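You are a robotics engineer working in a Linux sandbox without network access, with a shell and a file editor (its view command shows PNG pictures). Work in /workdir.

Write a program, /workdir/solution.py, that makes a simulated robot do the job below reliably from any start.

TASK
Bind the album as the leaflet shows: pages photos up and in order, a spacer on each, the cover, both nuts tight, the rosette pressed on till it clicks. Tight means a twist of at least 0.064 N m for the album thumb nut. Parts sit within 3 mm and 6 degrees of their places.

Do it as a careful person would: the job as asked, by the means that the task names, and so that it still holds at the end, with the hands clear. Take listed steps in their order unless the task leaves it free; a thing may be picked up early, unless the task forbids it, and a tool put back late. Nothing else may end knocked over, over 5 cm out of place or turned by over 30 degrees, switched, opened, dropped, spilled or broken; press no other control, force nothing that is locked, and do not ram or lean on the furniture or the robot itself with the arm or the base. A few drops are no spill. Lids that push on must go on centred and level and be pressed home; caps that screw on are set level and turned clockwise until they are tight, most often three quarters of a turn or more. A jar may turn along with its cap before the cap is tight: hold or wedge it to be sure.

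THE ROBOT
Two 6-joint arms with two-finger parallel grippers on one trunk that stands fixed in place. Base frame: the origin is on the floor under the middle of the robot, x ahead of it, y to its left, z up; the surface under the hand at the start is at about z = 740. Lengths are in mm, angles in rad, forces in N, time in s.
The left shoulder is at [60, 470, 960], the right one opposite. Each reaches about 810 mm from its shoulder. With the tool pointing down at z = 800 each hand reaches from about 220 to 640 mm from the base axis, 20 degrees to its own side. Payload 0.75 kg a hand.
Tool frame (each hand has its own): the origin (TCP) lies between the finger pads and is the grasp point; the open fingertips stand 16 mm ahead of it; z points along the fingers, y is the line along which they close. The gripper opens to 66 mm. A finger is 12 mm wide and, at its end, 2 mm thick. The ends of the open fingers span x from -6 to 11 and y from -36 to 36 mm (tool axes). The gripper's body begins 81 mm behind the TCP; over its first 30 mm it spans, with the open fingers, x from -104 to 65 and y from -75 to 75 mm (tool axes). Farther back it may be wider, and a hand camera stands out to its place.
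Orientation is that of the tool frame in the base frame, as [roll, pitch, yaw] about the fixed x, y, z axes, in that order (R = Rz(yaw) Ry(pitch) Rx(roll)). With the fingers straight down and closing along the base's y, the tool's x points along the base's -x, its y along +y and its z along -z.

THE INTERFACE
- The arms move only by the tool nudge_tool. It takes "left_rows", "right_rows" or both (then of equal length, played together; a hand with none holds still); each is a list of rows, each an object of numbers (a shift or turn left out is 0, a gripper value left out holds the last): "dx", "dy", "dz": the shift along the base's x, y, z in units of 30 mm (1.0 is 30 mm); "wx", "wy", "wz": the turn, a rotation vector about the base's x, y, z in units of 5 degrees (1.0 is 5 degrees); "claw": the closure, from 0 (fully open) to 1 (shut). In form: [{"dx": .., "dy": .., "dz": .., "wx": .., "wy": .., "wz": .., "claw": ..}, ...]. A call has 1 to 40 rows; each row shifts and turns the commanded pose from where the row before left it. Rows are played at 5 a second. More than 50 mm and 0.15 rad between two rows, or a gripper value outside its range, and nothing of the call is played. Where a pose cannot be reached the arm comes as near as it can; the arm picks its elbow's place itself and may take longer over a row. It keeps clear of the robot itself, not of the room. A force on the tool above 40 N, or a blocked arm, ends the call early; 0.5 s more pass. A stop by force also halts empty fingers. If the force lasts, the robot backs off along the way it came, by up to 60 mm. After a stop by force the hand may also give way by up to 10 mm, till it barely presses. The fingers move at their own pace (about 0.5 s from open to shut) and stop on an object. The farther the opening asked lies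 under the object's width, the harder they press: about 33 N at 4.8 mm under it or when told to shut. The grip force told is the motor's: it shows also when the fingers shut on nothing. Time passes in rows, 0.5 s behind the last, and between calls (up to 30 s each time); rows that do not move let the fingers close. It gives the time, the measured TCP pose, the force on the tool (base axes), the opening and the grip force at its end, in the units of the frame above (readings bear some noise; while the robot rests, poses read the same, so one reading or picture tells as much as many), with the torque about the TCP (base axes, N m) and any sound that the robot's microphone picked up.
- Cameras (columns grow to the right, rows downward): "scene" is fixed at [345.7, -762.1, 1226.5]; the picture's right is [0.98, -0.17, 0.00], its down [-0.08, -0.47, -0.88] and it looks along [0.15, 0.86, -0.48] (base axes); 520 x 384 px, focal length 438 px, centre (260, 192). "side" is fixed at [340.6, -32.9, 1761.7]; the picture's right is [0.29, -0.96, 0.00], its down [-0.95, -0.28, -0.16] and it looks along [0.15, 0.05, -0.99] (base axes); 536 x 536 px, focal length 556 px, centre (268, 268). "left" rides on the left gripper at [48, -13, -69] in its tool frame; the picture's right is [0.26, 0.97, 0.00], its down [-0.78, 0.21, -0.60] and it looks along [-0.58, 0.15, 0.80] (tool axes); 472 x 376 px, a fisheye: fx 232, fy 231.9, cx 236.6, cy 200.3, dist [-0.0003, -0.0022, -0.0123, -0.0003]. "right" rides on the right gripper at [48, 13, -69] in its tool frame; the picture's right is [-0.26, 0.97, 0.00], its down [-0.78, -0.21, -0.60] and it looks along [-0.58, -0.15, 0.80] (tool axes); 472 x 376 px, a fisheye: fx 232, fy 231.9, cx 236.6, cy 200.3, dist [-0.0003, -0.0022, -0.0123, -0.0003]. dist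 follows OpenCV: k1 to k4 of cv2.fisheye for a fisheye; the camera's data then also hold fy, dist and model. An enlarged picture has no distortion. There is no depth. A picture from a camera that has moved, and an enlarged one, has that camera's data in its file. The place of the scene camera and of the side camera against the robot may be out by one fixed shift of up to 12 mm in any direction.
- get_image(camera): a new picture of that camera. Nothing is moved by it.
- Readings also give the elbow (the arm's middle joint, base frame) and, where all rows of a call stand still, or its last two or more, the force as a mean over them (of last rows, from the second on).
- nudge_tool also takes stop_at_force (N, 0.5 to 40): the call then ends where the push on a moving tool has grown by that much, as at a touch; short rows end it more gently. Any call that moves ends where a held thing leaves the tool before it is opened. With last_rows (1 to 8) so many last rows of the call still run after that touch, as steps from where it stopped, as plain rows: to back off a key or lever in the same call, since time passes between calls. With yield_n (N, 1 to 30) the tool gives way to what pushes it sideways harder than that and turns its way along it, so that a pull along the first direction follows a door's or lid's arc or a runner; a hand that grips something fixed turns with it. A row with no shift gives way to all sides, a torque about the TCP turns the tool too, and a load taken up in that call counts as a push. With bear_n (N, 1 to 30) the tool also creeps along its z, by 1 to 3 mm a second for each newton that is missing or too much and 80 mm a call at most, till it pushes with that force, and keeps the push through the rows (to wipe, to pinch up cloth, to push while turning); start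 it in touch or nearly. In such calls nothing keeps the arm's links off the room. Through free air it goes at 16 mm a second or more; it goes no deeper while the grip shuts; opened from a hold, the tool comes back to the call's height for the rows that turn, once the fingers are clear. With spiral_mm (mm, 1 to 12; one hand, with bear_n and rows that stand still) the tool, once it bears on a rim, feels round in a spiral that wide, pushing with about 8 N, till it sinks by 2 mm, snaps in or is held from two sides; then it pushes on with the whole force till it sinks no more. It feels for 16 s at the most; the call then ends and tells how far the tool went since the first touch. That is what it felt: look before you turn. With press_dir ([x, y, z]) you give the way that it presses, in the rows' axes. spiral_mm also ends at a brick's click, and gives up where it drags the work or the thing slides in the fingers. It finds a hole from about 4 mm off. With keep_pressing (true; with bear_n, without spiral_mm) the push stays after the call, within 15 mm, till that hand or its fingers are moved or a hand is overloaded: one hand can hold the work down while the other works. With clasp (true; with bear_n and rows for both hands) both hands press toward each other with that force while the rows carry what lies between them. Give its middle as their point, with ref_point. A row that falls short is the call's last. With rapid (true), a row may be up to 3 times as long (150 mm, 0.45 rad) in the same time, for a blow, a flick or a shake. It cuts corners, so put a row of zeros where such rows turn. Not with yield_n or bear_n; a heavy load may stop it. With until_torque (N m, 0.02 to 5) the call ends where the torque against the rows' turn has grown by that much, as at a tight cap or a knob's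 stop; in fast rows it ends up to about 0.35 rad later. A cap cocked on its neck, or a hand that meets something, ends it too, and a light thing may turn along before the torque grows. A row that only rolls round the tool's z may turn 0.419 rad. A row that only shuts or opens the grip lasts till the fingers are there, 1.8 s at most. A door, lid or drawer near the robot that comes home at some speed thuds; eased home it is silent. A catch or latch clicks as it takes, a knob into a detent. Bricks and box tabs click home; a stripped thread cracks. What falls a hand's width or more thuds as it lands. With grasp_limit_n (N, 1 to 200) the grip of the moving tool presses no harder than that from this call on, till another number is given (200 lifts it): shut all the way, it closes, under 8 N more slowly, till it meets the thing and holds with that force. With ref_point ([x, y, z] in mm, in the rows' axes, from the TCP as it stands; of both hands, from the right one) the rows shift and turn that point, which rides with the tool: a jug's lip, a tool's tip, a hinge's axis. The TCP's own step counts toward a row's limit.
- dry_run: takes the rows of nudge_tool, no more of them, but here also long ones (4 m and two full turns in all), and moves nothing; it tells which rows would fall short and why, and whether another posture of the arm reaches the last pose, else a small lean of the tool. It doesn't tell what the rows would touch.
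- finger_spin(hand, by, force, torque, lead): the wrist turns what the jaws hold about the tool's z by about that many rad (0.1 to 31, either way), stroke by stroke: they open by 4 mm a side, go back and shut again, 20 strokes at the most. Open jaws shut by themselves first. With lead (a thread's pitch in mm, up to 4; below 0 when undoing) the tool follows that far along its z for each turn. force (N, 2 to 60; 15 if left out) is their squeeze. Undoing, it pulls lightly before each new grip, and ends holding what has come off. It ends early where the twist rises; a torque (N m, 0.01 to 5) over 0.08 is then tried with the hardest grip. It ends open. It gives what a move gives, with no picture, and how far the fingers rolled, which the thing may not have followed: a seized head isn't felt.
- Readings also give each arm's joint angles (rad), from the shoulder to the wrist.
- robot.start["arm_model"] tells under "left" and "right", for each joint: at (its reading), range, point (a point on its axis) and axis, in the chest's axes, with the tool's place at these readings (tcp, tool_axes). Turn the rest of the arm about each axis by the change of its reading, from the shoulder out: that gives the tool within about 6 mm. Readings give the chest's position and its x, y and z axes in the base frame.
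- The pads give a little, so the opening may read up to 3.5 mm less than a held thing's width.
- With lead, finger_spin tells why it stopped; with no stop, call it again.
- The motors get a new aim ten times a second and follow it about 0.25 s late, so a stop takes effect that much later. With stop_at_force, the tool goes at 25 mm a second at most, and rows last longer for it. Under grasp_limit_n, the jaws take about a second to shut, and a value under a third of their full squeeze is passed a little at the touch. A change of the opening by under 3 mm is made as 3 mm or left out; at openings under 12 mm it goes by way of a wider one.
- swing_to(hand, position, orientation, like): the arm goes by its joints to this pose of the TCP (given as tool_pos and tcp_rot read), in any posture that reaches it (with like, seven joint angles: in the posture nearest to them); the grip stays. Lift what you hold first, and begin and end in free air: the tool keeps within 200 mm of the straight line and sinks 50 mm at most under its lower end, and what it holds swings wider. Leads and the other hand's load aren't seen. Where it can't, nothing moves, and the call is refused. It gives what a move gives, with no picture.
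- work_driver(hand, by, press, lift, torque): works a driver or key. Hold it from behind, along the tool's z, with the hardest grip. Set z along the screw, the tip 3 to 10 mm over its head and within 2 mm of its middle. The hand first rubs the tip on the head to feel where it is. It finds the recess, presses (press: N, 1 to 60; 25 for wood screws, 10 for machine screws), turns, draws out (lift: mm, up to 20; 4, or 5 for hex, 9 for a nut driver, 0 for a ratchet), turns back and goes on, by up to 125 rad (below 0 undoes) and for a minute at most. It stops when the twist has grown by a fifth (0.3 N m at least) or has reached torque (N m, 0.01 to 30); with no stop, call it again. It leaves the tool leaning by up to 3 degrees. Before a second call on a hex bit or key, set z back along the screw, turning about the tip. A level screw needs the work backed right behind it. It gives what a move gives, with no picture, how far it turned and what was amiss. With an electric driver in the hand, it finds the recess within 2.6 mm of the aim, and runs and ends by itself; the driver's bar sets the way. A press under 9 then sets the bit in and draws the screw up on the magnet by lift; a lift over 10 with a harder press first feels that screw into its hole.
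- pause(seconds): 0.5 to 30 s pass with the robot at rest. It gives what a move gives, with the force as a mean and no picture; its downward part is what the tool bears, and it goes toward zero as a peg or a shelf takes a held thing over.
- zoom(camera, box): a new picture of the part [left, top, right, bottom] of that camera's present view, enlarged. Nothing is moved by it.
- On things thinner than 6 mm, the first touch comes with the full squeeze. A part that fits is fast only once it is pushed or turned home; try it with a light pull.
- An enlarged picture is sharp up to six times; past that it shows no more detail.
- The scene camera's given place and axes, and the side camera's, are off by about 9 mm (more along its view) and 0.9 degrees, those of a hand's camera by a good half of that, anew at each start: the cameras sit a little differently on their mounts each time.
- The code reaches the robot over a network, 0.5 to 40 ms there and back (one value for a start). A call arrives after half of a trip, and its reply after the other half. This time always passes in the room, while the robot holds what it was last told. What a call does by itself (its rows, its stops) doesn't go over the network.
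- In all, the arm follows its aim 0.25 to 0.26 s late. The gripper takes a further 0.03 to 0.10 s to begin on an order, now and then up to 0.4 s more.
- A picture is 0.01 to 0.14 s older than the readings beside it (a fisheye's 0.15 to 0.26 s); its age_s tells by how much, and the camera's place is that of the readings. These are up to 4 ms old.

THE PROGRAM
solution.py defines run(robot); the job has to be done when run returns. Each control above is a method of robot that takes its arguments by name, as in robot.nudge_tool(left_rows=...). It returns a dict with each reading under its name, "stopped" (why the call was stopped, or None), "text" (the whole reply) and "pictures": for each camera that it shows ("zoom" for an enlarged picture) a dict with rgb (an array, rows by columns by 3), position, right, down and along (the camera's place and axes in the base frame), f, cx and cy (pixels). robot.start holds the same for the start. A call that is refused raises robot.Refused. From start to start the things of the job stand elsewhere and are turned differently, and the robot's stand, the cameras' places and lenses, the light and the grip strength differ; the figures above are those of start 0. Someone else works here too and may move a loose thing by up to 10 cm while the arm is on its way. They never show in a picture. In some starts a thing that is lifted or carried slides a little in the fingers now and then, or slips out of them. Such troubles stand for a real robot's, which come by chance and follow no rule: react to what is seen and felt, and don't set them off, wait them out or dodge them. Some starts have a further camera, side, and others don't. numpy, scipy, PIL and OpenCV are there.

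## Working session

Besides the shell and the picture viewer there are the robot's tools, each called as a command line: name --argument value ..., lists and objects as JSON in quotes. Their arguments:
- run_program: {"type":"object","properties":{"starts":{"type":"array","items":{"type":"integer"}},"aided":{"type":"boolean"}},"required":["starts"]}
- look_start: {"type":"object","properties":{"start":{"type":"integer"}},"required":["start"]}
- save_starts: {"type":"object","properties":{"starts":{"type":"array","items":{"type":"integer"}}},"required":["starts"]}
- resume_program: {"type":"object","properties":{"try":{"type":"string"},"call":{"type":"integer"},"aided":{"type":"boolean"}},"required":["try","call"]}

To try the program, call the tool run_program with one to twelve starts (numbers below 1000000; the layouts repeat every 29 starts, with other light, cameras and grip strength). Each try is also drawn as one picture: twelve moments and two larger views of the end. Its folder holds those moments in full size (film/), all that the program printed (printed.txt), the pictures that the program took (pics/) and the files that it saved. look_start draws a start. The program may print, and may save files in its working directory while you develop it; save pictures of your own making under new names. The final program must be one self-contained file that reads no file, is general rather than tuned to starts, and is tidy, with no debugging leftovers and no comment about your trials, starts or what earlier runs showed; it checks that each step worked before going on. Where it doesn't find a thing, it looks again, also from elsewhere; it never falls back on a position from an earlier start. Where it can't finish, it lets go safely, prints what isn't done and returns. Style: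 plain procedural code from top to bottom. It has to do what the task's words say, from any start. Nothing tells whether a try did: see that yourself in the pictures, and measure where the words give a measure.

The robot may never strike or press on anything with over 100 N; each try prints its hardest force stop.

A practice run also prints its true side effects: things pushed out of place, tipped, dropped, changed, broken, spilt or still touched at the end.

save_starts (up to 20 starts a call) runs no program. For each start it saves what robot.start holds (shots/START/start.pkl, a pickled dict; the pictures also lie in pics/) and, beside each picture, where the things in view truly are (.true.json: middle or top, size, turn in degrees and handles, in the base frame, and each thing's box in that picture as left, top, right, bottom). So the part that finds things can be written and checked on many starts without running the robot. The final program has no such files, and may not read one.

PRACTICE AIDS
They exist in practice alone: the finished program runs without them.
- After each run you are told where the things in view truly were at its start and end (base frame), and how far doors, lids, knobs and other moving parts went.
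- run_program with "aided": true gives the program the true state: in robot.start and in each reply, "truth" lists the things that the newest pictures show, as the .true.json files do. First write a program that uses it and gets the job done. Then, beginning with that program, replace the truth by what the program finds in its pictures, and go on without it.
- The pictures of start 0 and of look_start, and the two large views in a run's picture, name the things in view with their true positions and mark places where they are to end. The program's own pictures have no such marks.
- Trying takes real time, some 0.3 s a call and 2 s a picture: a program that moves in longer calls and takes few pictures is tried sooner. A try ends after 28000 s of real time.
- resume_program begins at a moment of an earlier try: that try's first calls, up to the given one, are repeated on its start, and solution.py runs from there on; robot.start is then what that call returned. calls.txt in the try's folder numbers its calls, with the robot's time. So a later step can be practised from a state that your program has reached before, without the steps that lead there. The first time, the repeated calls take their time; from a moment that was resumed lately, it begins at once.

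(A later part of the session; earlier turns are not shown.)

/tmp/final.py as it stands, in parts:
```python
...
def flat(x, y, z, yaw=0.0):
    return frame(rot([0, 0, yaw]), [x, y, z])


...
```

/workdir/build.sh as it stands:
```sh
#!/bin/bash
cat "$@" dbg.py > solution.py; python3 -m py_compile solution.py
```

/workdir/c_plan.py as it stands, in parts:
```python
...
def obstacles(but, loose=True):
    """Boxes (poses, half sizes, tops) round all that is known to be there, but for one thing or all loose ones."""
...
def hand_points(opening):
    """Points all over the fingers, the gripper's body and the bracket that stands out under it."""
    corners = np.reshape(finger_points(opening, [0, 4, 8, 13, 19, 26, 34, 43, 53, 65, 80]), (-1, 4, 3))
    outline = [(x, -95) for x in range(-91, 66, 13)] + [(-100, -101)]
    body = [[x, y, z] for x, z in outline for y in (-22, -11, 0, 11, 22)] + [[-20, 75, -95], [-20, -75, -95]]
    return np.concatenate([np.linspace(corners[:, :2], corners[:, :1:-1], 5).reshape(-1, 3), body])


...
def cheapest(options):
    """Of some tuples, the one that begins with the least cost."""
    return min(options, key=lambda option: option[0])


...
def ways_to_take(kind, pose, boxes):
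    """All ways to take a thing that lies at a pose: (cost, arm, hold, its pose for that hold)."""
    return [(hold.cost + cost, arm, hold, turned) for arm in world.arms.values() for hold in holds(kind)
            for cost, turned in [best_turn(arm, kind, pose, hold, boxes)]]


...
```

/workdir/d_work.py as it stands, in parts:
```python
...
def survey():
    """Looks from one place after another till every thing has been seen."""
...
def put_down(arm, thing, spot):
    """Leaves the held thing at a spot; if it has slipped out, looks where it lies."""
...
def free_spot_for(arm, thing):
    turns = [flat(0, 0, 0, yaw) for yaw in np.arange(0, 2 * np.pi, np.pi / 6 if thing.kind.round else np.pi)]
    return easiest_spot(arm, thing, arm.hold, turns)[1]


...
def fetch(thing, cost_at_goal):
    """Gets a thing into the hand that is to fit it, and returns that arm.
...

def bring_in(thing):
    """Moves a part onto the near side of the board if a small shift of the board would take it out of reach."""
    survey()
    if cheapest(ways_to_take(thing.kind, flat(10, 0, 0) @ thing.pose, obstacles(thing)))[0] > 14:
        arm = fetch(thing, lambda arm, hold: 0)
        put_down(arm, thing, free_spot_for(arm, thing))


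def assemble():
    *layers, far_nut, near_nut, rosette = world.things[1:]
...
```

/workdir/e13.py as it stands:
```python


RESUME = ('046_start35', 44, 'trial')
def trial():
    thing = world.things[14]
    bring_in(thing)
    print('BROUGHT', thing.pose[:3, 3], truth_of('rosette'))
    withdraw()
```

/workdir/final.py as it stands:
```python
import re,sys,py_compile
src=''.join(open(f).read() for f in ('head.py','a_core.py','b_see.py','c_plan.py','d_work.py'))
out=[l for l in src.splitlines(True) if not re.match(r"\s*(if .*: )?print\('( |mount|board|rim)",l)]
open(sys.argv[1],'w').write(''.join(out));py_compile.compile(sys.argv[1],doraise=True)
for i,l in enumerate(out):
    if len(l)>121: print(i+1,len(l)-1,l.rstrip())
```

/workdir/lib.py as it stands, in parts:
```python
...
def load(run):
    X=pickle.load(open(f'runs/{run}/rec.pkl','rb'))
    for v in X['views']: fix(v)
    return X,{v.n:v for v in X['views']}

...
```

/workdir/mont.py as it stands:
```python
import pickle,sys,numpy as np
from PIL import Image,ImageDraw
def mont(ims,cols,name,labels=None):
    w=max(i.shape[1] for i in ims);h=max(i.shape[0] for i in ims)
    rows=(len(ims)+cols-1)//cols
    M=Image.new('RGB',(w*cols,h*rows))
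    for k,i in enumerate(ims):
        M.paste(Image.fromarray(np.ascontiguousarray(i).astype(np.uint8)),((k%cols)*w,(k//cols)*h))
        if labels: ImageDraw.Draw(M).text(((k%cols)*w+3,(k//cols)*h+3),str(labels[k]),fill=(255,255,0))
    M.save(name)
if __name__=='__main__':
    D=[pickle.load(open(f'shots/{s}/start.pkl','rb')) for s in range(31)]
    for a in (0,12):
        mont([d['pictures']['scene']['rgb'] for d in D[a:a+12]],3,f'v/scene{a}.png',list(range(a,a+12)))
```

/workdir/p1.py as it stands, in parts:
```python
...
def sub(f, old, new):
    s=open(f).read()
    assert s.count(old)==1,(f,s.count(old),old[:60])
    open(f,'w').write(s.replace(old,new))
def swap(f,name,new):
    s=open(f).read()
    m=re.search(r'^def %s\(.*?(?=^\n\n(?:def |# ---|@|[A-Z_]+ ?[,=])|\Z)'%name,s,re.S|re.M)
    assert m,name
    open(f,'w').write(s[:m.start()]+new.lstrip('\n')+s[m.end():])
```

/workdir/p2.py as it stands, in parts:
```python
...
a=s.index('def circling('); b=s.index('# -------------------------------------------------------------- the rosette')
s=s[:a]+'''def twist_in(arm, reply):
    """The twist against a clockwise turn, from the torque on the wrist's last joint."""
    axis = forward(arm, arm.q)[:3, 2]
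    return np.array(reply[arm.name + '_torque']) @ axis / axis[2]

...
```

resume_program --try "046_start6" --call 60 --aided true

```text
start 6: the program ran to its end; ended at 184 s after 28 calls; force stops 0; side effects: none; picture: runs/051_start6/film.png
truly, at the start (base frame, mm): red album page middle [635.0, 295.0, 755.0], turned -90.0 degrees; spacer strip middle [480.0, -100.0, 754.0], turned -90.0 degrees; cream album page middle [480.0, 205.0, 755.0], turned -90.0 degrees; spacer strip middle [480.0, -148.0, 754.0], turned -90.0 degrees; green album page middle [480.0, 385.0, 755.0], turned -90.0 degrees; spacer strip middle [480.0, -196.0, 754.0], turned -90.0 degrees; pink album page middle [635.0, 205.0, 755.0], turned -90.0 degrees; spacer strip middle [480.0, -244.0, 754.0], turned -90.0 degrees; blue album page middle [480.0, 295.0, 755.0], turned -90.0 degrees; spacer strip middle [480.0, -292.0, 754.0], turned -90.0 degrees; album front cover middle [635.0, -105.0, 757.0], turned -90.0 degrees; album thumb nut middle [571.0, -181.0, 752.0], turned -81.0 degrees; album thumb nut middle [554.0, -358.0, 746.0], turned -99.0 degrees; red rosette middle [729.0, -190.0, 750.0], turned -102.0 degrees; album back cover middle [505.0, 50.0, 765.0], turned -90.0 degrees; brown project board middle [560.0, 50.0, 746.0], turned -90.0 degrees
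truly, at the end (base frame, mm): red album page middle [635.0, 295.0, 755.0], turned -90.0 degrees; spacer strip middle [480.0, -100.0, 754.0], turned -90.0 degrees; cream album page middle [480.0, 205.0, 755.0], turned -90.0 degrees; spacer strip middle [480.0, -148.0, 754.0], turned -90.0 degrees; green album page middle [480.0, 385.0, 755.0], turned -90.0 degrees; spacer strip middle [480.0, -196.0, 754.0], turned -90.0 degrees; pink album page middle [635.0, 205.0, 755.0], turned -90.0 degrees; spacer strip middle [480.0, -244.0, 754.0], turned -90.0 degrees; blue album page middle [480.0, 295.0, 755.0], turned -90.0 degrees; spacer strip middle [480.0, -292.0, 754.0], turned -90.0 degrees; album front cover middle [635.0, -105.0, 757.0], turned -90.0 degrees; album thumb nut middle [571.0, -181.0, 752.0], turned -81.0 degrees; album thumb nut middle [554.0, -358.0, 746.0], turned -99.0 degrees; red rosette middle [435.0, -45.0, 752.0], turned -118.0 degrees; album back cover middle [505.0, 50.0, 765.0], turned -90.0 degrees; brown project board middle [560.0, 50.0, 746.0], turned -90.0 degrees
  plan rosette 17.6 right [46, 0, 0, -1.5] 15.0 (array([-125.,  -95.,    0.]), np.float64(0.0)) hind 1.1
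  sight rosette 1.0 1.0 [  2.4   1.4  -3.8   5.7 133.5  -0. ]
  pick rosette [-0.4  1.7 -0.3 -8.  15.9 -2. ] [-1.5  2.1 -1.2 -6.9 23.9  0.3] 29.4
  release [ 0.1 -0.4  1.3  2.  -1.8  5.6]
  plan rosette 0.0 right [31, 0, 0, -1.5] 0.0 None hind 0.0
  sight rosette 1.0 1.0 [  0.1  -0.5   0.7 -19.3   2.7   0. ]
  pick rosette [ 1.1  0.6  1.7  2.8 -6.3 -0.9] [ 0.4 -0.2  1.2 -1.5 -3.   0. ] 29.4
  release [-0.1 -0.3  1.2  1.1 -3.   0.1]
BROUGHT [-125.    -94.83    0.  ] T [-125  -95    6] y-28 t0 |
calls 88 real 51 00:20 00:21 
............................................................................................................................................................................................................................................................................................................................................................................................................................................................................................................................................................................................................................................................................................................................................................................................................................................................................................................................................................................................................................................................................................................................................................................................................................................................................................................................................................................................................................................................................................................................................................
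```

```bash
cd /workdir && d=$(ls -d runs/* | tail -1); echo $d; grep -v '^\.\.\.' $d/printed.txt | cut -c1-220; sed -i "s/'046_start6', 60/'046_start35', 44/" e13.py; ./build.sh a_core.py b_see.py c_plan.py d_work.py e13.py
```

```text
runs/051_start6
  plan rosette 17.6 right [46, 0, 0, -1.5] 15.0 (array([-125.,  -95.,    0.]), np.float64(0.0)) hind 1.1
  sight rosette 1.0 1.0 [  2.4   1.4  -3.8   5.7 133.5  -0. ]
  pick rosette [-0.4  1.7 -0.3 -8.  15.9 -2. ] [-1.5  2.1 -1.2 -6.9 23.9  0.3] 29.4
  release [ 0.1 -0.4  1.3  2.  -1.8  5.6]
  plan rosette 0.0 right [31, 0, 0, -1.5] 0.0 None hind 0.0
  sight rosette 1.0 1.0 [  0.1  -0.5   0.7 -19.3   2.7   0. ]
  pick rosette [ 1.1  0.6  1.7  2.8 -6.3 -0.9] [ 0.4 -0.2  1.2 -1.5 -3.   0. ] 29.4
  release [-0.1 -0.3  1.2  1.1 -3.   0.1]
BROUGHT [-125.    -94.83    0.  ] T [-125  -95    6] y-28 t0 |
calls 88 real 51 00:20 00:21 
```

resume_program --try "046_start35" --call 44 --aided true

```text
start 35: the program ran to its end; ended at 152 s after 28 calls; force stops 0; side effects: none; picture: runs/052_start35/film.png
truly, at the start (base frame, mm): red album page middle [635.0, 295.0, 755.0], turned -90.0 degrees; spacer strip middle [480.0, -100.0, 754.0], turned -90.0 degrees; cream album page middle [480.0, 205.0, 755.0], turned -90.0 degrees; spacer strip middle [480.0, -148.0, 754.0], turned -90.0 degrees; green album page middle [480.0, 385.0, 755.0], turned -90.0 degrees; spacer strip middle [480.0, -196.0, 754.0], turned -90.0 degrees; pink album page middle [635.0, 205.0, 755.0], turned -90.0 degrees; spacer strip middle [480.0, -244.0, 754.0], turned -90.0 degrees; blue album page middle [480.0, 295.0, 755.0], turned -90.0 degrees; spacer strip middle [480.0, -292.0, 754.0], turned -90.0 degrees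; album front cover middle [635.0, -105.0, 757.0], turned -90.0 degrees; album thumb nut middle [571.0, -181.0, 752.0], turned -81.0 degrees; album thumb nut middle [554.0, -358.0, 746.0], turned -99.0 degrees; red rosette middle [729.0, -190.0, 750.0], turned -102.0 degrees; album back cover middle [505.0, 50.0, 765.0], turned -90.0 degrees; brown project board middle [560.0, 50.0, 746.0], turned -90.0 degrees
truly, at the end (base frame, mm): red album page middle [635.0, 295.0, 755.0], turned -90.0 degrees; spacer strip middle [480.0, -100.0, 754.0], turned -90.0 degrees; cream album page middle [480.0, 205.0, 755.0], turned -90.0 degrees; spacer strip middle [480.0, -148.0, 754.0], turned -90.0 degrees; green album page middle [480.0, 385.0, 755.0], turned -90.0 degrees; spacer strip middle [480.0, -196.0, 754.0], turned -90.0 degrees; pink album page middle [635.0, 205.0, 755.0], turned -90.0 degrees; spacer strip middle [480.0, -244.0, 754.0], turned -90.0 degrees; blue album page middle [480.0, 295.0, 755.0], turned -90.0 degrees; spacer strip middle [480.0, -292.0, 754.0], turned -90.0 degrees; album front cover middle [635.0, -105.0, 757.0], turned -90.0 degrees; album thumb nut middle [571.0, -181.0, 752.0], turned -81.0 degrees; album thumb nut middle [554.0, -358.0, 746.0], turned -99.0 degrees; red rosette middle [435.0, -45.0, 752.0], turned -87.0 degrees; album back cover middle [505.0, 50.0, 765.0], turned -90.0 degrees; brown project board middle [560.0, 50.0, 746.0], turned -90.0 degrees
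  plan rosette 17.9 right [46, 0, 0, -1.5] 15.0 (array([-125.,  -72.,    0.]), np.float64(0.0)) hind 1.1
  sight rosette 1.0 1.0 [  1.1   1.1  -2.2   5.6 129.6  -0. ]
  pick rosette [ -0.2  -0.7  -0.9 -15.4  23.4  -8.2] [  0.   -0.3  -0.6 -13.5  21.   -7.1] 29.6
  release [-0.2 -0.5  1.5  2.8 -0.9  2.2]
  plan rosette 0.0 right [31, 0, 0, -1.5] 0.0 None hind 0.0
  sight rosette 1.0 1.0 [-1.3 -0.3  1.8 -9.  16.9  0. ]
  pick rosette [-0.  -0.5  1.1 -0.2 -3.6 -1.9] [-1.  -0.3  0.3 -0.8  0.2  0.1] 29.2
  release [ 0.6 -0.3  1.1 -0.6  0.9 -1.9]
BROUGHT [-125.    -96.18    0.  ] T [-125  -95    6] y3 t0 |
calls 72 real 54 00:22 00:23 
............................................................................................................................................................................................................................................................................................................................................................................................................................................................................................................................................................................................................................................................................................................................................................................................................................................................................................................................................................................................................................................................................................................................................................................................................................................................................................................................................................................................................................................................................................................................................................
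```

```bash
cd /workdir && d=$(ls -d runs/* | tail -1); echo $d; grep -v '^\.\.\.' $d/printed.txt | cut -c1-220; cp final_v44.py solution.py
```

```text
runs/052_start35
  plan rosette 17.9 right [46, 0, 0, -1.5] 15.0 (array([-125.,  -72.,    0.]), np.float64(0.0)) hind 1.1
  sight rosette 1.0 1.0 [  1.1   1.1  -2.2   5.6 129.6  -0. ]
  pick rosette [ -0.2  -0.7  -0.9 -15.4  23.4  -8.2] [  0.   -0.3  -0.6 -13.5  21.   -7.1] 29.6
  release [-0.2 -0.5  1.5  2.8 -0.9  2.2]
  plan rosette 0.0 right [31, 0, 0, -1.5] 0.0 None hind 0.0
  sight rosette 1.0 1.0 [-1.3 -0.3  1.8 -9.  16.9  0. ]
  pick rosette [-0.  -0.5  1.1 -0.2 -3.6 -1.9] [-1.  -0.3  0.3 -0.8  0.2  0.1] 29.2
  release [ 0.6 -0.3  1.1 -0.6  0.9 -1.9]
BROUGHT [-125.    -96.18    0.  ] T [-125  -95    6] y3 t0 |
calls 72 real 54 00:22 00:23 
```

```bash
cd /workdir && cat > p45c.py <<'E'
from p1 import *
swap('d_work.py', 'bring_in', '''
def bring_in(thing):
    """Moves a part nearer if a small shift of the board, as when a nut is turned, would take it out of reach."""
    survey()
    now, later = (cheapest(ways_to_take(thing.kind, flat(x, 0, 0) @ thing.pose, obstacles(thing)))[0] for x in (0, 10))
    if now < np.inf and later > 14:
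        arm = fetch(thing, lambda arm, hold: 0)
        put_down(arm, thing, free_spot_for(arm, thing))
''')
sub('c_plan.py', """    outline = [(x, -95) for x in range(-91, 66, 13)] + [(-100, -101)]
""", """    outline = [(-100, -101)] + [(x, -95) for x in range(-91, 66, 13)]
""")
E
python3 p45c.py && python3 final.py solution.py && python3 lint.py solution.py; python3 -m py_compile solution.py; diff final_v44.py solution.py; awk 'length>120' solution.py | wc -l; for f in a_core b_see c_plan d_work; do cp $f.py ${f}_v45.py; done; cp solution.py final_v45.py; md5sum solution.py; timeout 500 python3 t70.py 6 | tail -12 | cut -c1-200
```

```text
unused top []
bring_in unused ['hold'] undefined []
unused attrs set()
36c36
< LEANS = (0, 10, 18, 25, 31, 36, 39, 42, 44)
---
> LEANS = (0, 10, 18, 25, 31, 36, 39, 42, 44, 46)
924c924
<     """Points all over the fingers and the gripper's body."""
---
>     """Points all over the fingers, the gripper's body and the bracket that stands out under it."""
926c926,927
<     body = [[x, y, -95] for x in range(-104, 66, 13) for y in (-22, -11, 0, 11, 22)] + [[-20, 75, -95], [-20, -75, -95]]
---
>     outline = [(-100, -101)] + [(x, -95) for x in range(-91, 66, 13)]
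>     body = [[x, y, z] for x, z in outline for y in (-22, -11, 0, 11, 22)] + [[-20, 75, -95], [-20, -75, -95]]
946c947
<     if room[1] < 0.025 or room[2] < 0.2 or room[[3, 5]].min() < 0.1 or q[4] < 0.1:
---
>     if room[1] < 0.008 or room[2] < 0.2 or room[[3, 5]].min() < 0.1 or q[4] < 0.1:
948c949,950
<     return (max(0.2 - room[1], 0) / 0.08) ** 2 + (max(0.35 - q[4], 0) / 0.12) ** 2 + (q[5] > 0)
---
>     stretch = (max(0.2 - room[1], 0) / 0.08) ** 2 + max(0.025 - room[1], 0) / 0.002
>     return stretch + (max(0.35 - q[4], 0) / 0.12) ** 2 + (q[5] > 0)
1007c1009
<     fair = kind.half[0] / 7 if kind.round else 22
---
>     fair = 1.3 if kind.round else 22
1403a1406,1410
> def free_spot_for(arm, thing):
>     turns = [flat(0, 0, 0, yaw) for yaw in np.arange(0, 2 * np.pi, np.pi / 6 if thing.kind.round else np.pi)]
>     return easiest_spot(arm, thing, arm.hold, turns)[1]
> 
> 
1406,1410c1413,1414
<     spot = thing.pose
<     if spot[2, 2] < 1 or floor_under(spot[:3, 3], 35) > 0:
<         turns = [flat(0, 0, 0, yaw) for yaw in np.arange(0, 2 * np.pi, np.pi / 6 if thing.kind.round else np.pi)]
<         spot = easiest_spot(arm, thing, arm.hold, turns)[1]
<     put_down(arm, thing, spot)
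---
>     poor = thing.pose[2, 2] < 1 or floor_under(thing.pose[:3, 3], 35) > 0
>     put_down(arm, thing, free_spot_for(arm, thing) if poor else thing.pose)
1875a1880,1888
> def bring_in(thing):
>     """Moves a part nearer if a small shift of the board, as when a nut is turned, would take it out of reach."""
>     survey()
>     now, later = (cheapest(ways_to_take(thing.kind, flat(x, 0, 0) @ thing.pose, obstacles(thing)))[0] for x in (0, 10))
>     if now < np.inf and later > 14:
>         arm = fetch(thing, lambda arm, hold: 0)
>         put_down(arm, thing, free_spot_for(arm, thing))
> 
> 
1879a1893
>     bring_in(rosette)
0
98299074b775b960da6f6695be16faff  solution.py
ROWS namespace(rows=5991, calls=528)
  plan rosette 15.9 right [44, 0, 0, -1.5] 15.0 (array([-125.,  -74.,    0.]), np.float64(0.0)) hind 1.1
  pick rosette [ 0.   0.  -0.  -5.8 12.1 -2.5] [ 0.   0.  -0.  -5.8 12.1 -2.5] 29.0
  release [ 0.   0.   1.   4.6 -1.8  4.5]
  plan rosette 0.0 left [31, 0, 0, -1.5] -8.0 None hind 0.0
  pick rosette [ 0.  -0.  -0.   2.1  1.1  1.2] [ 0.  -0.  -0.   2.1  1.1  1.2] 29.0
  stud 0.9 [0. 0. 5.]
  above [ 0.1 -0.1 14.   0.   0.   0. ]
  above [ 0.1 -0.1 11.   0.   0.   0. ]
  in [-0.   0.  -6.   1.1  0.9  0.7]
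  touch [ 0.  -0.  -1.   1.2  0.9  0.7]
  press 8 [0, 0, 0] [-13.2   2.7 -21.3  -6.8  66.5  30. ] 
```

run_program --starts '[238,217,218,219,220,221]'

```text
start 238: the program ran to its end; ended at 2074 s after 809 calls; force stops 0; side effects: none; picture: runs/053_start238/film.png
truly, at the start (base frame, mm): red album page middle [635.0, 295.0, 755.0], turned -90.0 degrees; spacer strip middle [480.0, -100.0, 754.0], turned -90.0 degrees; cream album page middle [480.0, 205.0, 755.0], turned -90.0 degrees; spacer strip middle [480.0, -148.0, 754.0], turned -90.0 degrees; green album page middle [480.0, 385.0, 755.0], turned -90.0 degrees; spacer strip middle [480.0, -196.0, 754.0], turned -90.0 degrees; pink album page middle [635.0, 205.0, 755.0], turned -90.0 degrees; spacer strip middle [480.0, -244.0, 754.0], turned -90.0 degrees; blue album page middle [480.0, 295.0, 755.0], turned -90.0 degrees; spacer strip middle [480.0, -292.0, 754.0], turned -90.0 degrees; album front cover middle [635.0, -105.0, 757.0], turned -90.0 degrees; album thumb nut middle [571.0, -181.0, 752.0], turned -81.0 degrees; album thumb nut middle [554.0, -358.0, 746.0], turned -99.0 degrees; red rosette middle [729.0, -190.0, 750.0], turned -102.0 degrees; album back cover middle [505.0, 50.0, 765.0], turned -90.0 degrees; brown project board middle [560.0, 50.0, 746.0], turned -90.0 degrees
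truly, at the end (base frame, mm): red album page middle [509.0, 45.0, 751.0], turned -91.0 degrees; spacer strip middle [510.0, 65.0, 752.0], turned 89.0 degrees; cream album page middle [509.0, 45.0, 756.0], turned -91.0 degrees; spacer strip middle [510.0, 65.0, 757.0], turned -91.0 degrees; green album page middle [510.0, 45.0, 761.0], turned -91.0 degrees; spacer strip middle [510.0, 65.0, 762.0], turned -91.0 degrees; pink album page middle [510.0, 45.0, 766.0], turned -91.0 degrees; spacer strip middle [510.0, 65.0, 767.0], turned -91.0 degrees; blue album page middle [510.0, 45.0, 771.0], turned -90.0 degrees; spacer strip middle [510.0, 65.0, 772.0], turned -90.0 degrees; album front cover middle [510.0, 44.0, 778.0], turned -90.0 degrees; album thumb nut middle [550.0, 64.0, 783.0], turned -35.0 degrees; album thumb nut middle [470.0, 65.0, 783.0], turned -11.0 degrees; red rosette middle [509.0, 35.0, 783.0], turned -52.0 degrees; album back cover middle [510.0, 44.0, 765.0], turned -90.0 degrees; grey basket middle [560.0, -550.0, 780.0], turned 180.0 degrees
The album is bound.

start 217: the program ran to its end; ended at 2122 s after 822 calls; force stops 0; side effects: none; picture: runs/053_start217/film.png
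truly, at the start (base frame, mm): red album page middle [635.0, 295.0, 755.0], turned -90.0 degrees; spacer strip middle [480.0, -100.0, 754.0], turned -90.0 degrees; cream album page middle [480.0, 205.0, 755.0], turned -90.0 degrees; spacer strip middle [480.0, -148.0, 754.0], turned -90.0 degrees; green album page middle [480.0, 385.0, 755.0], turned -90.0 degrees; spacer strip middle [480.0, -196.0, 754.0], turned -90.0 degrees; pink album page middle [635.0, 205.0, 755.0], turned -90.0 degrees; spacer strip middle [480.0, -244.0, 754.0], turned -90.0 degrees; blue album page middle [480.0, 295.0, 755.0], turned -90.0 degrees; spacer strip middle [480.0, -292.0, 754.0], turned -90.0 degrees; album front cover middle [635.0, -105.0, 757.0], turned -90.0 degrees; album thumb nut middle [388.0, -279.0, 746.0], turned 113.0 degrees; album thumb nut middle [561.0, -374.0, 746.0], turned 58.0 degrees; red rosette middle [659.0, -319.0, 752.0], turned -117.0 degrees; album back cover middle [505.0, 50.0, 765.0], turned -90.0 degrees; brown project board middle [560.0, 50.0, 746.0], turned -90.0 degrees
truly, at the end (base frame, mm): red album page middle [507.0, 47.0, 751.0], turned -90.0 degrees; spacer strip middle [507.0, 67.0, 752.0], turned -90.0 degrees; cream album page middle [507.0, 47.0, 756.0], turned -90.0 degrees; spacer strip middle [507.0, 67.0, 757.0], turned -90.0 degrees; green album page middle [507.0, 47.0, 761.0], turned -90.0 degrees; spacer strip middle [507.0, 67.0, 762.0], turned -90.0 degrees; pink album page middle [507.0, 47.0, 766.0], turned -90.0 degrees; spacer strip middle [507.0, 67.0, 767.0], turned 90.0 degrees; blue album page middle [507.0, 47.0, 771.0], turned -90.0 degrees; spacer strip middle [507.0, 67.0, 772.0], turned -90.0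 degrees; album front cover middle [506.0, 48.0, 778.0], turned -90.0 degrees; album thumb nut middle [547.0, 67.0, 783.0], turned 132.0 degrees; album thumb nut middle [467.0, 68.0, 783.0], turned 134.0 degrees; red rosette middle [506.0, 39.0, 783.0], turned -80.0 degrees; album back cover middle [507.0, 47.0, 765.0], turned -90.0 degrees; grey basket middle [560.0, -550.0, 780.0], turned -180.0 degrees
The album is bound.

start 218: the program ran to its end; ended at 1982 s after 769 calls; force stops 0; side effects: none; picture: runs/053_start218/film.png
truly, at the start (base frame, mm): red album page middle [635.0, 295.0, 755.0], turned -90.0 degrees; spacer strip middle [480.0, -100.0, 754.0], turned -90.0 degrees; cream album page middle [480.0, 205.0, 755.0], turned -90.0 degrees; spacer strip middle [480.0, -148.0, 754.0], turned -90.0 degrees; green album page middle [480.0, 385.0, 755.0], turned -90.0 degrees; spacer strip middle [480.0, -196.0, 754.0], turned -90.0 degrees; pink album page middle [635.0, 205.0, 755.0], turned -90.0 degrees; spacer strip middle [480.0, -244.0, 754.0], turned -90.0 degrees; blue album page middle [480.0, 295.0, 755.0], turned -90.0 degrees; spacer strip middle [480.0, -292.0, 754.0], turned -90.0 degrees; album front cover middle [635.0, -105.0, 757.0], turned -90.0 degrees; album thumb nut middle [438.0, -367.0, 746.0], turned 67.0 degrees; album thumb nut middle [580.0, -308.0, 752.0], turned 157.0 degrees; red rosette middle [633.0, -273.0, 752.0], turned -97.0 degrees; album back cover middle [505.0, 50.0, 765.0], turned -90.0 degrees; brown project board middle [560.0, 50.0, 746.0], turned -90.0 degrees
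truly, at the end (base frame, mm): red album page middle [509.0, 45.0, 751.0], turned -90.0 degrees; spacer strip middle [510.0, 65.0, 752.0], turned -90.0 degrees; cream album page middle [510.0, 45.0, 756.0], turned -90.0 degrees; spacer strip middle [510.0, 65.0, 757.0], turned -90.0 degrees; green album page middle [510.0, 45.0, 761.0], turned -90.0 degrees; spacer strip middle [510.0, 65.0, 762.0], turned -90.0 degrees; pink album page middle [510.0, 45.0, 766.0], turned -90.0 degrees; spacer strip middle [510.0, 65.0, 767.0], turned -90.0 degrees; blue album page middle [510.0, 45.0, 771.0], turned -90.0 degrees; spacer strip middle [510.0, 65.0, 772.0], turned -90.0 degrees; album front cover middle [510.0, 45.0, 778.0], turned -90.0 degrees; album thumb nut middle [550.0, 64.0, 783.0], turned 113.0 degrees; album thumb nut middle [470.0, 65.0, 783.0], turned 177.0 degrees; red rosette middle [510.0, 36.0, 783.0], turned -57.0 degrees; album back cover middle [510.0, 44.0, 765.0], turned -90.0 degrees; grey basket middle [560.0, -550.0, 780.0], turned 180.0 degrees
The album is bound.

start 219: the program ran to its end; ended at 1281 s after 508 calls; force stops 0; side effects: none; picture: runs/053_start219/film.png
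truly, at the start (base frame, mm): red album page middle [685.0, 245.0, 755.0], turned -90.0 degrees; spacer strip middle [530.0, -150.0, 754.0], turned -90.0 degrees; cream album page middle [530.0, 155.0, 755.0], turned -90.0 degrees; spacer strip middle [530.0, -198.0, 754.0], turned -90.0 degrees; green album page middle [530.0, 335.0, 755.0], turned -90.0 degrees; spacer strip middle [530.0, -246.0, 754.0], turned -90.0 degrees; pink album page middle [685.0, 155.0, 755.0], turned -90.0 degrees; spacer strip middle [530.0, -294.0, 754.0], turned -90.0 degrees; blue album page middle [530.0, 245.0, 755.0], turned -90.0 degrees; spacer strip middle [530.0, -342.0, 754.0], turned -90.0 degrees; album front cover middle [685.0, -155.0, 757.0], turned -90.0 degrees; album thumb nut middle [503.0, -85.0, 752.0], turned 78.0 degrees; album thumb nut middle [463.0, -76.0, 752.0], turned -26.0 degrees; red rosette middle [669.0, -337.0, 752.0], turned -17.0 degrees; album back cover middle [555.0, 0.0, 765.0], turned -90.0 degrees; brown project board middle [610.0, 0.0, 746.0], turned -90.0 degrees
truly, at the end (base frame, mm): red album page middle [620.0, -36.0, 757.0], turned -42.0 degrees; spacer strip middle [605.0, -22.0, 758.0], turned -42.0 degrees; cream album page middle [620.0, -36.0, 762.0], turned -42.0 degrees; spacer strip middle [605.0, -23.0, 763.0], turned -42.0 degrees; green album page middle [620.0, -36.0, 767.0], turned -42.0 degrees; spacer strip middle [605.0, -23.0, 768.0], turned -42.0 degrees; pink album page middle [620.0, -36.0, 772.0], turned -42.0 degrees; spacer strip middle [605.0, -22.0, 773.0], turned -42.0 degrees; blue album page middle [620.0, -36.0, 777.0], turned -42.0 degrees; spacer strip middle [604.0, -23.0, 778.0], turned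 -42.0 degrees; album front cover middle [619.0, -37.0, 784.0], turned -42.0 degrees; album thumb nut middle [631.0, 7.0, 793.0], turned 141.0 degrees; album thumb nut middle [463.0, -76.0, 752.0], turned -26.0 degrees; red rosette middle [669.0, -337.0, 752.0], turned -17.0 degrees; album back cover middle [619.0, -36.0, 771.0], turned -42.0 degrees; brown project board middle [610.0, 0.0, 746.0], turned -90.0 degrees
Stopped: a post has got out of reach
Not done: nut, nut, rosette

start 220: the program ran to its end; ended at 1950 s after 760 calls; force stops 0; side effects: none; picture: runs/053_start220/film.png
truly, at the start (base frame, mm): red album page middle [635.0, 295.0, 755.0], turned -90.0 degrees; spacer strip middle [480.0, -100.0, 754.0], turned -90.0 degrees; cream album page middle [480.0, 205.0, 755.0], turned -90.0 degrees; spacer strip middle [480.0, -148.0, 754.0], turned -90.0 degrees; green album page middle [480.0, 385.0, 755.0], turned -90.0 degrees; spacer strip middle [480.0, -196.0, 754.0], turned -90.0 degrees; pink album page middle [635.0, 205.0, 755.0], turned -90.0 degrees; spacer strip middle [480.0, -244.0, 754.0], turned -90.0 degrees; blue album page middle [480.0, 295.0, 755.0], turned -90.0 degrees; spacer strip middle [480.0, -292.0, 754.0], turned -90.0 degrees; album front cover middle [635.0, -105.0, 757.0], turned -90.0 degrees; album thumb nut middle [412.0, -53.0, 752.0], turned 23.0 degrees; album thumb nut middle [341.0, 13.0, 746.0], turned 116.0 degrees; red rosette middle [668.0, -275.0, 752.0], turned 60.0 degrees; album back cover middle [505.0, 50.0, 765.0], turned -90.0 degrees; brown project board middle [560.0, 50.0, 746.0], turned -90.0 degrees
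truly, at the end (base frame, mm): red album page middle [509.0, 46.0, 751.0], turned -90.0 degrees; spacer strip middle [509.0, 66.0, 752.0], turned -90.0 degrees; cream album page middle [509.0, 46.0, 756.0], turned -90.0 degrees; spacer strip middle [509.0, 66.0, 757.0], turned -90.0 degrees; green album page middle [509.0, 46.0, 761.0], turned -90.0 degrees; spacer strip middle [509.0, 66.0, 762.0], turned -90.0 degrees; pink album page middle [509.0, 46.0, 766.0], turned -90.0 degrees; spacer strip middle [509.0, 66.0, 767.0], turned -90.0 degrees; blue album page middle [509.0, 46.0, 771.0], turned -90.0 degrees; spacer strip middle [509.0, 66.0, 772.0], turned -90.0 degrees; album front cover middle [509.0, 46.0, 778.0], turned -90.0 degrees; album thumb nut middle [549.0, 65.0, 783.0], turned 55.0 degrees; album thumb nut middle [469.0, 66.0, 783.0], turned 178.0 degrees; red rosette middle [509.0, 37.0, 783.0], turned 97.0 degrees; album back cover middle [509.0, 46.0, 765.0], turned -90.0 degrees; brown project board middle [564.0, 45.0, 746.0], turned -90.0 degrees
The album is bound.

start 221: the program ran to its end; ended at 1975 s after 772 calls; force stops 0; side effects: none; picture: runs/053_start221/film.png
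truly, at the start (base frame, mm): red album page middle [635.0, 295.0, 755.0], turned -90.0 degrees; spacer strip middle [480.0, -100.0, 754.0], turned -90.0 degrees; cream album page middle [480.0, 205.0, 755.0], turned -90.0 degrees; spacer strip middle [480.0, -148.0, 754.0], turned -90.0 degrees; green album page middle [480.0, 385.0, 755.0], turned -90.0 degrees; spacer strip middle [480.0, -196.0, 754.0], turned -90.0 degrees; pink album page middle [635.0, 205.0, 755.0], turned -90.0 degrees; spacer strip middle [480.0, -244.0, 754.0], turned -90.0 degrees; blue album page middle [480.0, 295.0, 755.0], turned -90.0 degrees; spacer strip middle [480.0, -292.0, 754.0], turned -90.0 degrees; album front cover middle [635.0, -105.0, 757.0], turned -90.0 degrees; album thumb nut middle [466.0, -360.0, 746.0], turned 153.0 degrees; album thumb nut middle [407.0, 36.0, 752.0], turned -62.0 degrees; red rosette middle [646.0, -250.0, 752.0], turned -158.0 degrees; album back cover middle [505.0, 50.0, 765.0], turned -90.0 degrees; brown project board middle [560.0, 50.0, 746.0], turned -90.0 degrees
truly, at the end (base frame, mm): red album page middle [510.0, 49.0, 751.0], turned -90.0 degrees; spacer strip middle [510.0, 69.0, 752.0], turned -90.0 degrees; cream album page middle [510.0, 49.0, 756.0], turned -90.0 degrees; spacer strip middle [510.0, 69.0, 757.0], turned -90.0 degrees; green album page middle [509.0, 48.0, 761.0], turned -90.0 degrees; spacer strip middle [510.0, 68.0, 762.0], turned -90.0 degrees; pink album page middle [509.0, 48.0, 766.0], turned -90.0 degrees; spacer strip middle [510.0, 68.0, 767.0], turned -90.0 degrees; blue album page middle [509.0, 49.0, 771.0], turned -91.0 degrees; spacer strip middle [510.0, 69.0, 772.0], turned -91.0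 degrees; album front cover middle [509.0, 49.0, 778.0], turned -91.0 degrees; album thumb nut middle [470.0, 69.0, 783.0], turned -126.0 degrees; album thumb nut middle [550.0, 68.0, 783.0], turned -50.0 degrees; red rosette middle [509.0, 40.0, 783.0], turned -122.0 degrees; album back cover middle [510.0, 48.0, 765.0], turned -90.0 degrees; grey basket middle [560.0, -550.0, 780.0], turned 180.0 degrees
The album is bound.
```

```bash
cd /workdir; awk '{print}' runs/053_start219/calls.txt | sed -n 370,508p | awk '{printf "%s:%s:%s  ", $1,$2,substr($4,1,5); if (NR%8==0) print ""}'; echo; ls runs/053_start219/pics/*.png | tail -30 | xargs -n1 basename | tr '\n' ' '; ls runs/053_start219/film
```

```text
370:898.2:nudge  371:898.2:get_i  372:903.1:nudge  373:903.2:get_i  374:906.1:nudge  375:909.2:nudge  376:909.3:get_i  377:911.2:nudge  
378:911.3:get_i  379:913.2:nudge  380:913.3:get_i  381:916.2:nudge  382:919.2:nudge  383:921.9:nudge  384:924.9:nudge  385:927.6:nudge  
386:930.6:nudge  387:933.3:nudge  388:936.3:nudge  389:939.0:nudge  390:942.0:nudge  391:944.8:nudge  392:947.7:nudge  393:950.5:nudge  
394:953.4:nudge  395:956.3:nudge  396:959.2:nudge  397:962.0:nudge  398:965.1:nudge  399:967.9:nudge  400:970.9:nudge  401:973.6:nudge  
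402:976.8:nudge  403:976.8:get_i  404:985.9:nudge  405:994.4:nudge  406:997.5:nudge  407:1000.1:nudge  408:1003.3:nudge  409:1006.0:nudge  
410:1009.0:nudge  411:1011.7:nudge  412:1014.7:nudge  413:1017.4:nudge  414:1020.4:nudge  415:1023.1:nudge  416:1026.3:nudge  417:1029.1:nudge  
418:1032.0:nudge  419:1034.9:nudge  420:1038.0:nudge  421:1040.8:nudge  422:1043.9:nudge  423:1046.8:nudge  424:1049.8:nudge  425:1049.8:get_i  
426:1051.1:nudge  427:1059.7:nudge  428:1068.3:nudge  429:1070.8:nudge  430:1071.6:swing  431:1071.6:get_i  432:1080.8:nudge  433:1089.3:nudge  
434:1090.1:swing  435:1093.2:nudge  436:1093.3:get_i  437:1095.2:nudge  438:1095.3:get_i  439:1097.2:nudge  440:1097.2:get_i  441:1099.2:nudge  
442:1099.2:get_i  443:1101.5:nudge  444:1104.1:nudge  445:1106.2:nudge  446:1108.9:nudge  447:1110.7:nudge  448:1110.7:get_i  449:1112.0:nudge  
450:1120.6:nudge  451:1129.2:nudge  452:1131.5:nudge  453:1132.3:swing  454:1132.3:get_i  455:1141.5:nudge  456:1150.0:nudge  457:1151.2:nudge  
458:1151.9:swing  459:1154.5:nudge  460:1154.5:get_i  461:1156.4:nudge  462:1156.5:get_i  463:1158.8:nudge  464:1161.4:nudge  465:1163.5:nudge  
466:1166.1:nudge  467:1168.2:nudge  468:1170.9:nudge  469:1173.0:nudge  470:1175.6:nudge  471:1177.8:nudge  472:1180.1:nudge  473:1182.3:nudge  
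474:1184.8:nudge  475:1187.0:nudge  476:1189.5:nudge  477:1191.7:nudge  478:1194.2:nudge  479:1196.4:nudge  480:1199.0:nudge  481:1200.7:nudge  
482:1200.8:get_i  483:1202.1:nudge  484:1210.7:nudge  485:1219.2:nudge  486:1221.6:nudge  487:1222.4:swing  488:1222.4:get_i  489:1231.5:nudge  
490:1240.1:nudge  491:1241.0:nudge  492:1241.8:swing  493:1245.8:nudge  494:1245.8:get_i  495:1247.2:nudge  496:1250.3:nudge  497:1251.1:swing  
498:1251.2:get_i  499:1255.2:nudge  500:1256.0:swing  501:1259.5:nudge  502:1259.5:get_i  503:1260.7:nudge  504:1261.8:nudge  505:1270.4:nudge  
506:1279.0:nudge  507:1280.6:nudge  508:1281.3:swing  
380_left.png 386_right.png 393_right.png 395_right.png 398_right.png 401_right.png 407_left.png 410_left.png 417_left.png 422_left.png 424_left.png 427_left.png 429_left.png 431_left.png 455_left.png 478_left.png 485_left.png 490_left.png 492_left.png 494_left.png 496_left.png 502_left.png 509_left.png 515_left.png 517_left.png 538_left.png 544_left.png 551_left.png 555_left.png 559_left.png 00_0s.png
01_40s.png
02_84s.png
03_130s.png
04_187s.png
05_267s.png
06_432s.png
07_607s.png
08_807s.png
09_948s.png
10_1121s.png
11_1281s.png
```

View /workdir/runs/053_start219/film.png

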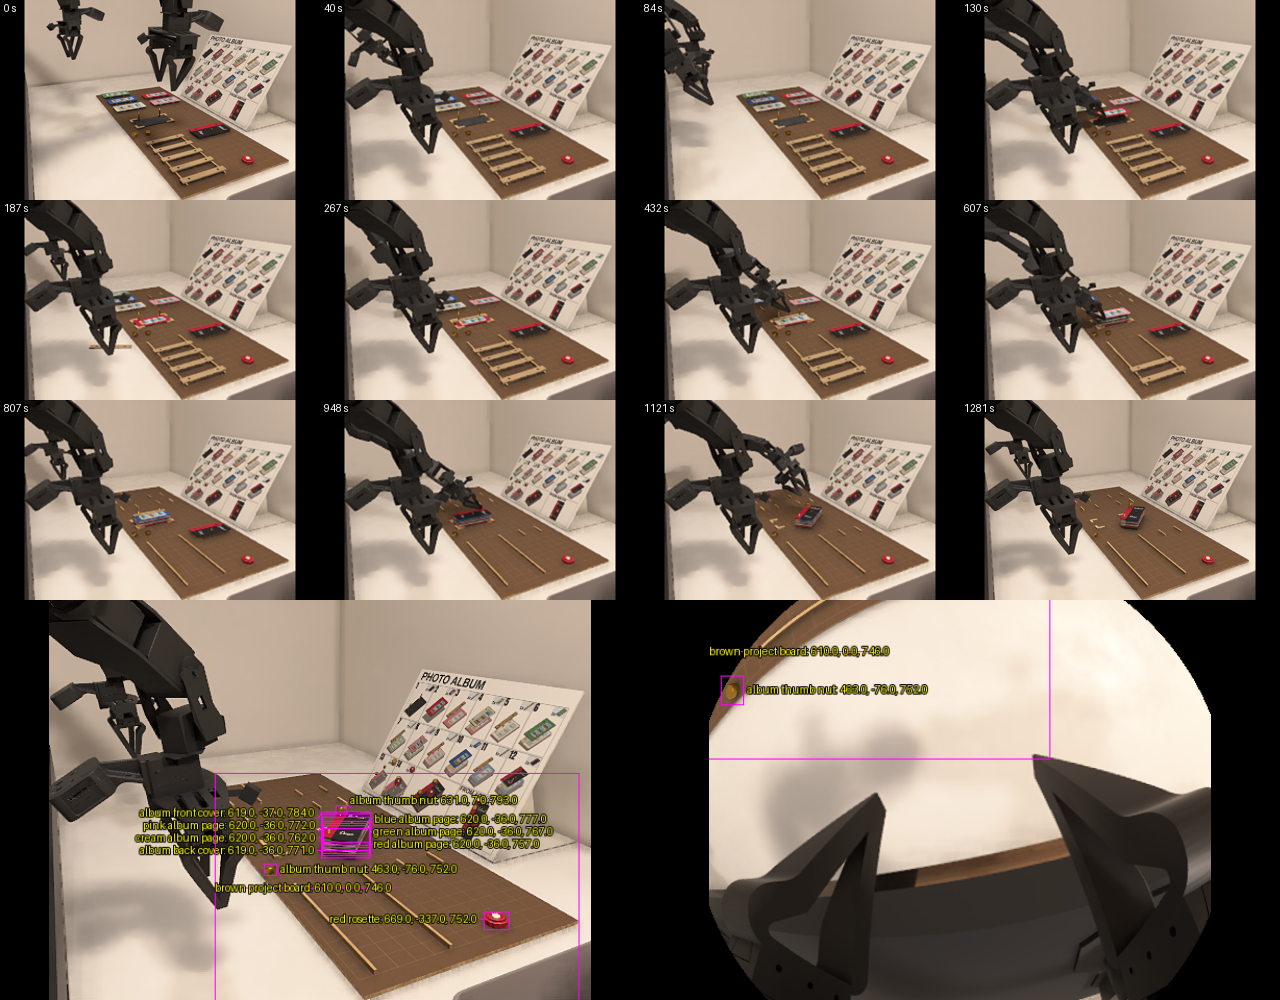

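```bash
cd /workdir && sed -n 345,372p runs/053_start219/calls.txt | tr '\n' ';'; python3 - <<'E'
from mont import *
import json,cv2
names='417_left 422_left 424_left 427_left 429_left 431_left 455_left 478_left 485_left 490_left 492_left 502_left'.split()
ims=[np.array(Image.open(f'runs/053_start219/pics/{n}.png').convert('RGB')) for n in names]
mont(ims,4,'v/a.png',names)
for n in names:
    J=json.load(open(f'runs/053_start219/pics/{n}.json')); print(n,J['position'],J['along'])
E
```

```text
345 832.0 s nudge_tool;346 832.1 s get_image;347 841.2 s nudge_tool;348 845.0 s nudge_tool;349 845.0 s get_image;350 849.9 s nudge_tool;351 849.9 s get_image;352 851.6 s nudge_tool;353 858.8 s nudge_tool;354 859.5 s swing_to;355 864.7 s nudge_tool;356 865.4 s swing_to;357 865.5 s get_image;358 874.3 s nudge_tool;359 875.0 s swing_to;360 875.1 s get_image;361 876.4 s nudge_tool;362 878.8 s nudge_tool;363 880.9 s nudge_tool;364 882.7 s nudge_tool;365 887.1 s nudge_tool;366 887.8 s swing_to;367 887.9 s get_image;368 890.5 s nudge_tool;369 894.0 s nudge_tool;370 898.2 s nudge_tool;371 898.2 s get_image;372 903.1 s nudge_tool;417_left [547.3, 38.8, 899.5] [0.1592, -0.09, -0.9832]
422_left [574.4, 34.5, 892.9] [0.1572, -0.086, -0.9838]
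424_left [574.2, 34.0, 880.2] [0.1642, -0.0904, -0.9823]
427_left [576.2, 35.2, 876.4] [0.1535, -0.0929, -0.9838]
429_left [578.6, 35.7, 871.7] [0.1436, -0.0925, -0.9853]
431_left [578.9, 34.6, 874.6] [0.148, -0.0947, -0.9844]
455_left [579.2, 34.6, 876.1] [0.1485, -0.0967, -0.9842]
478_left [585.8, 41.5, 862.7] [0.0157, -0.1465, -0.9891]
485_left [597.9, 31.7, 932.3] [-0.0969, -0.0494, -0.9941]
490_left [605.5, 24.8, 872.5] [0.0259, -0.1563, -0.9873]
492_left [602.9, 28.1, 872.3] [0.0293, -0.1564, -0.9872]
502_left [606.7, 32.4, 872.6] [0.0286, -0.1537, -0.9877]
```

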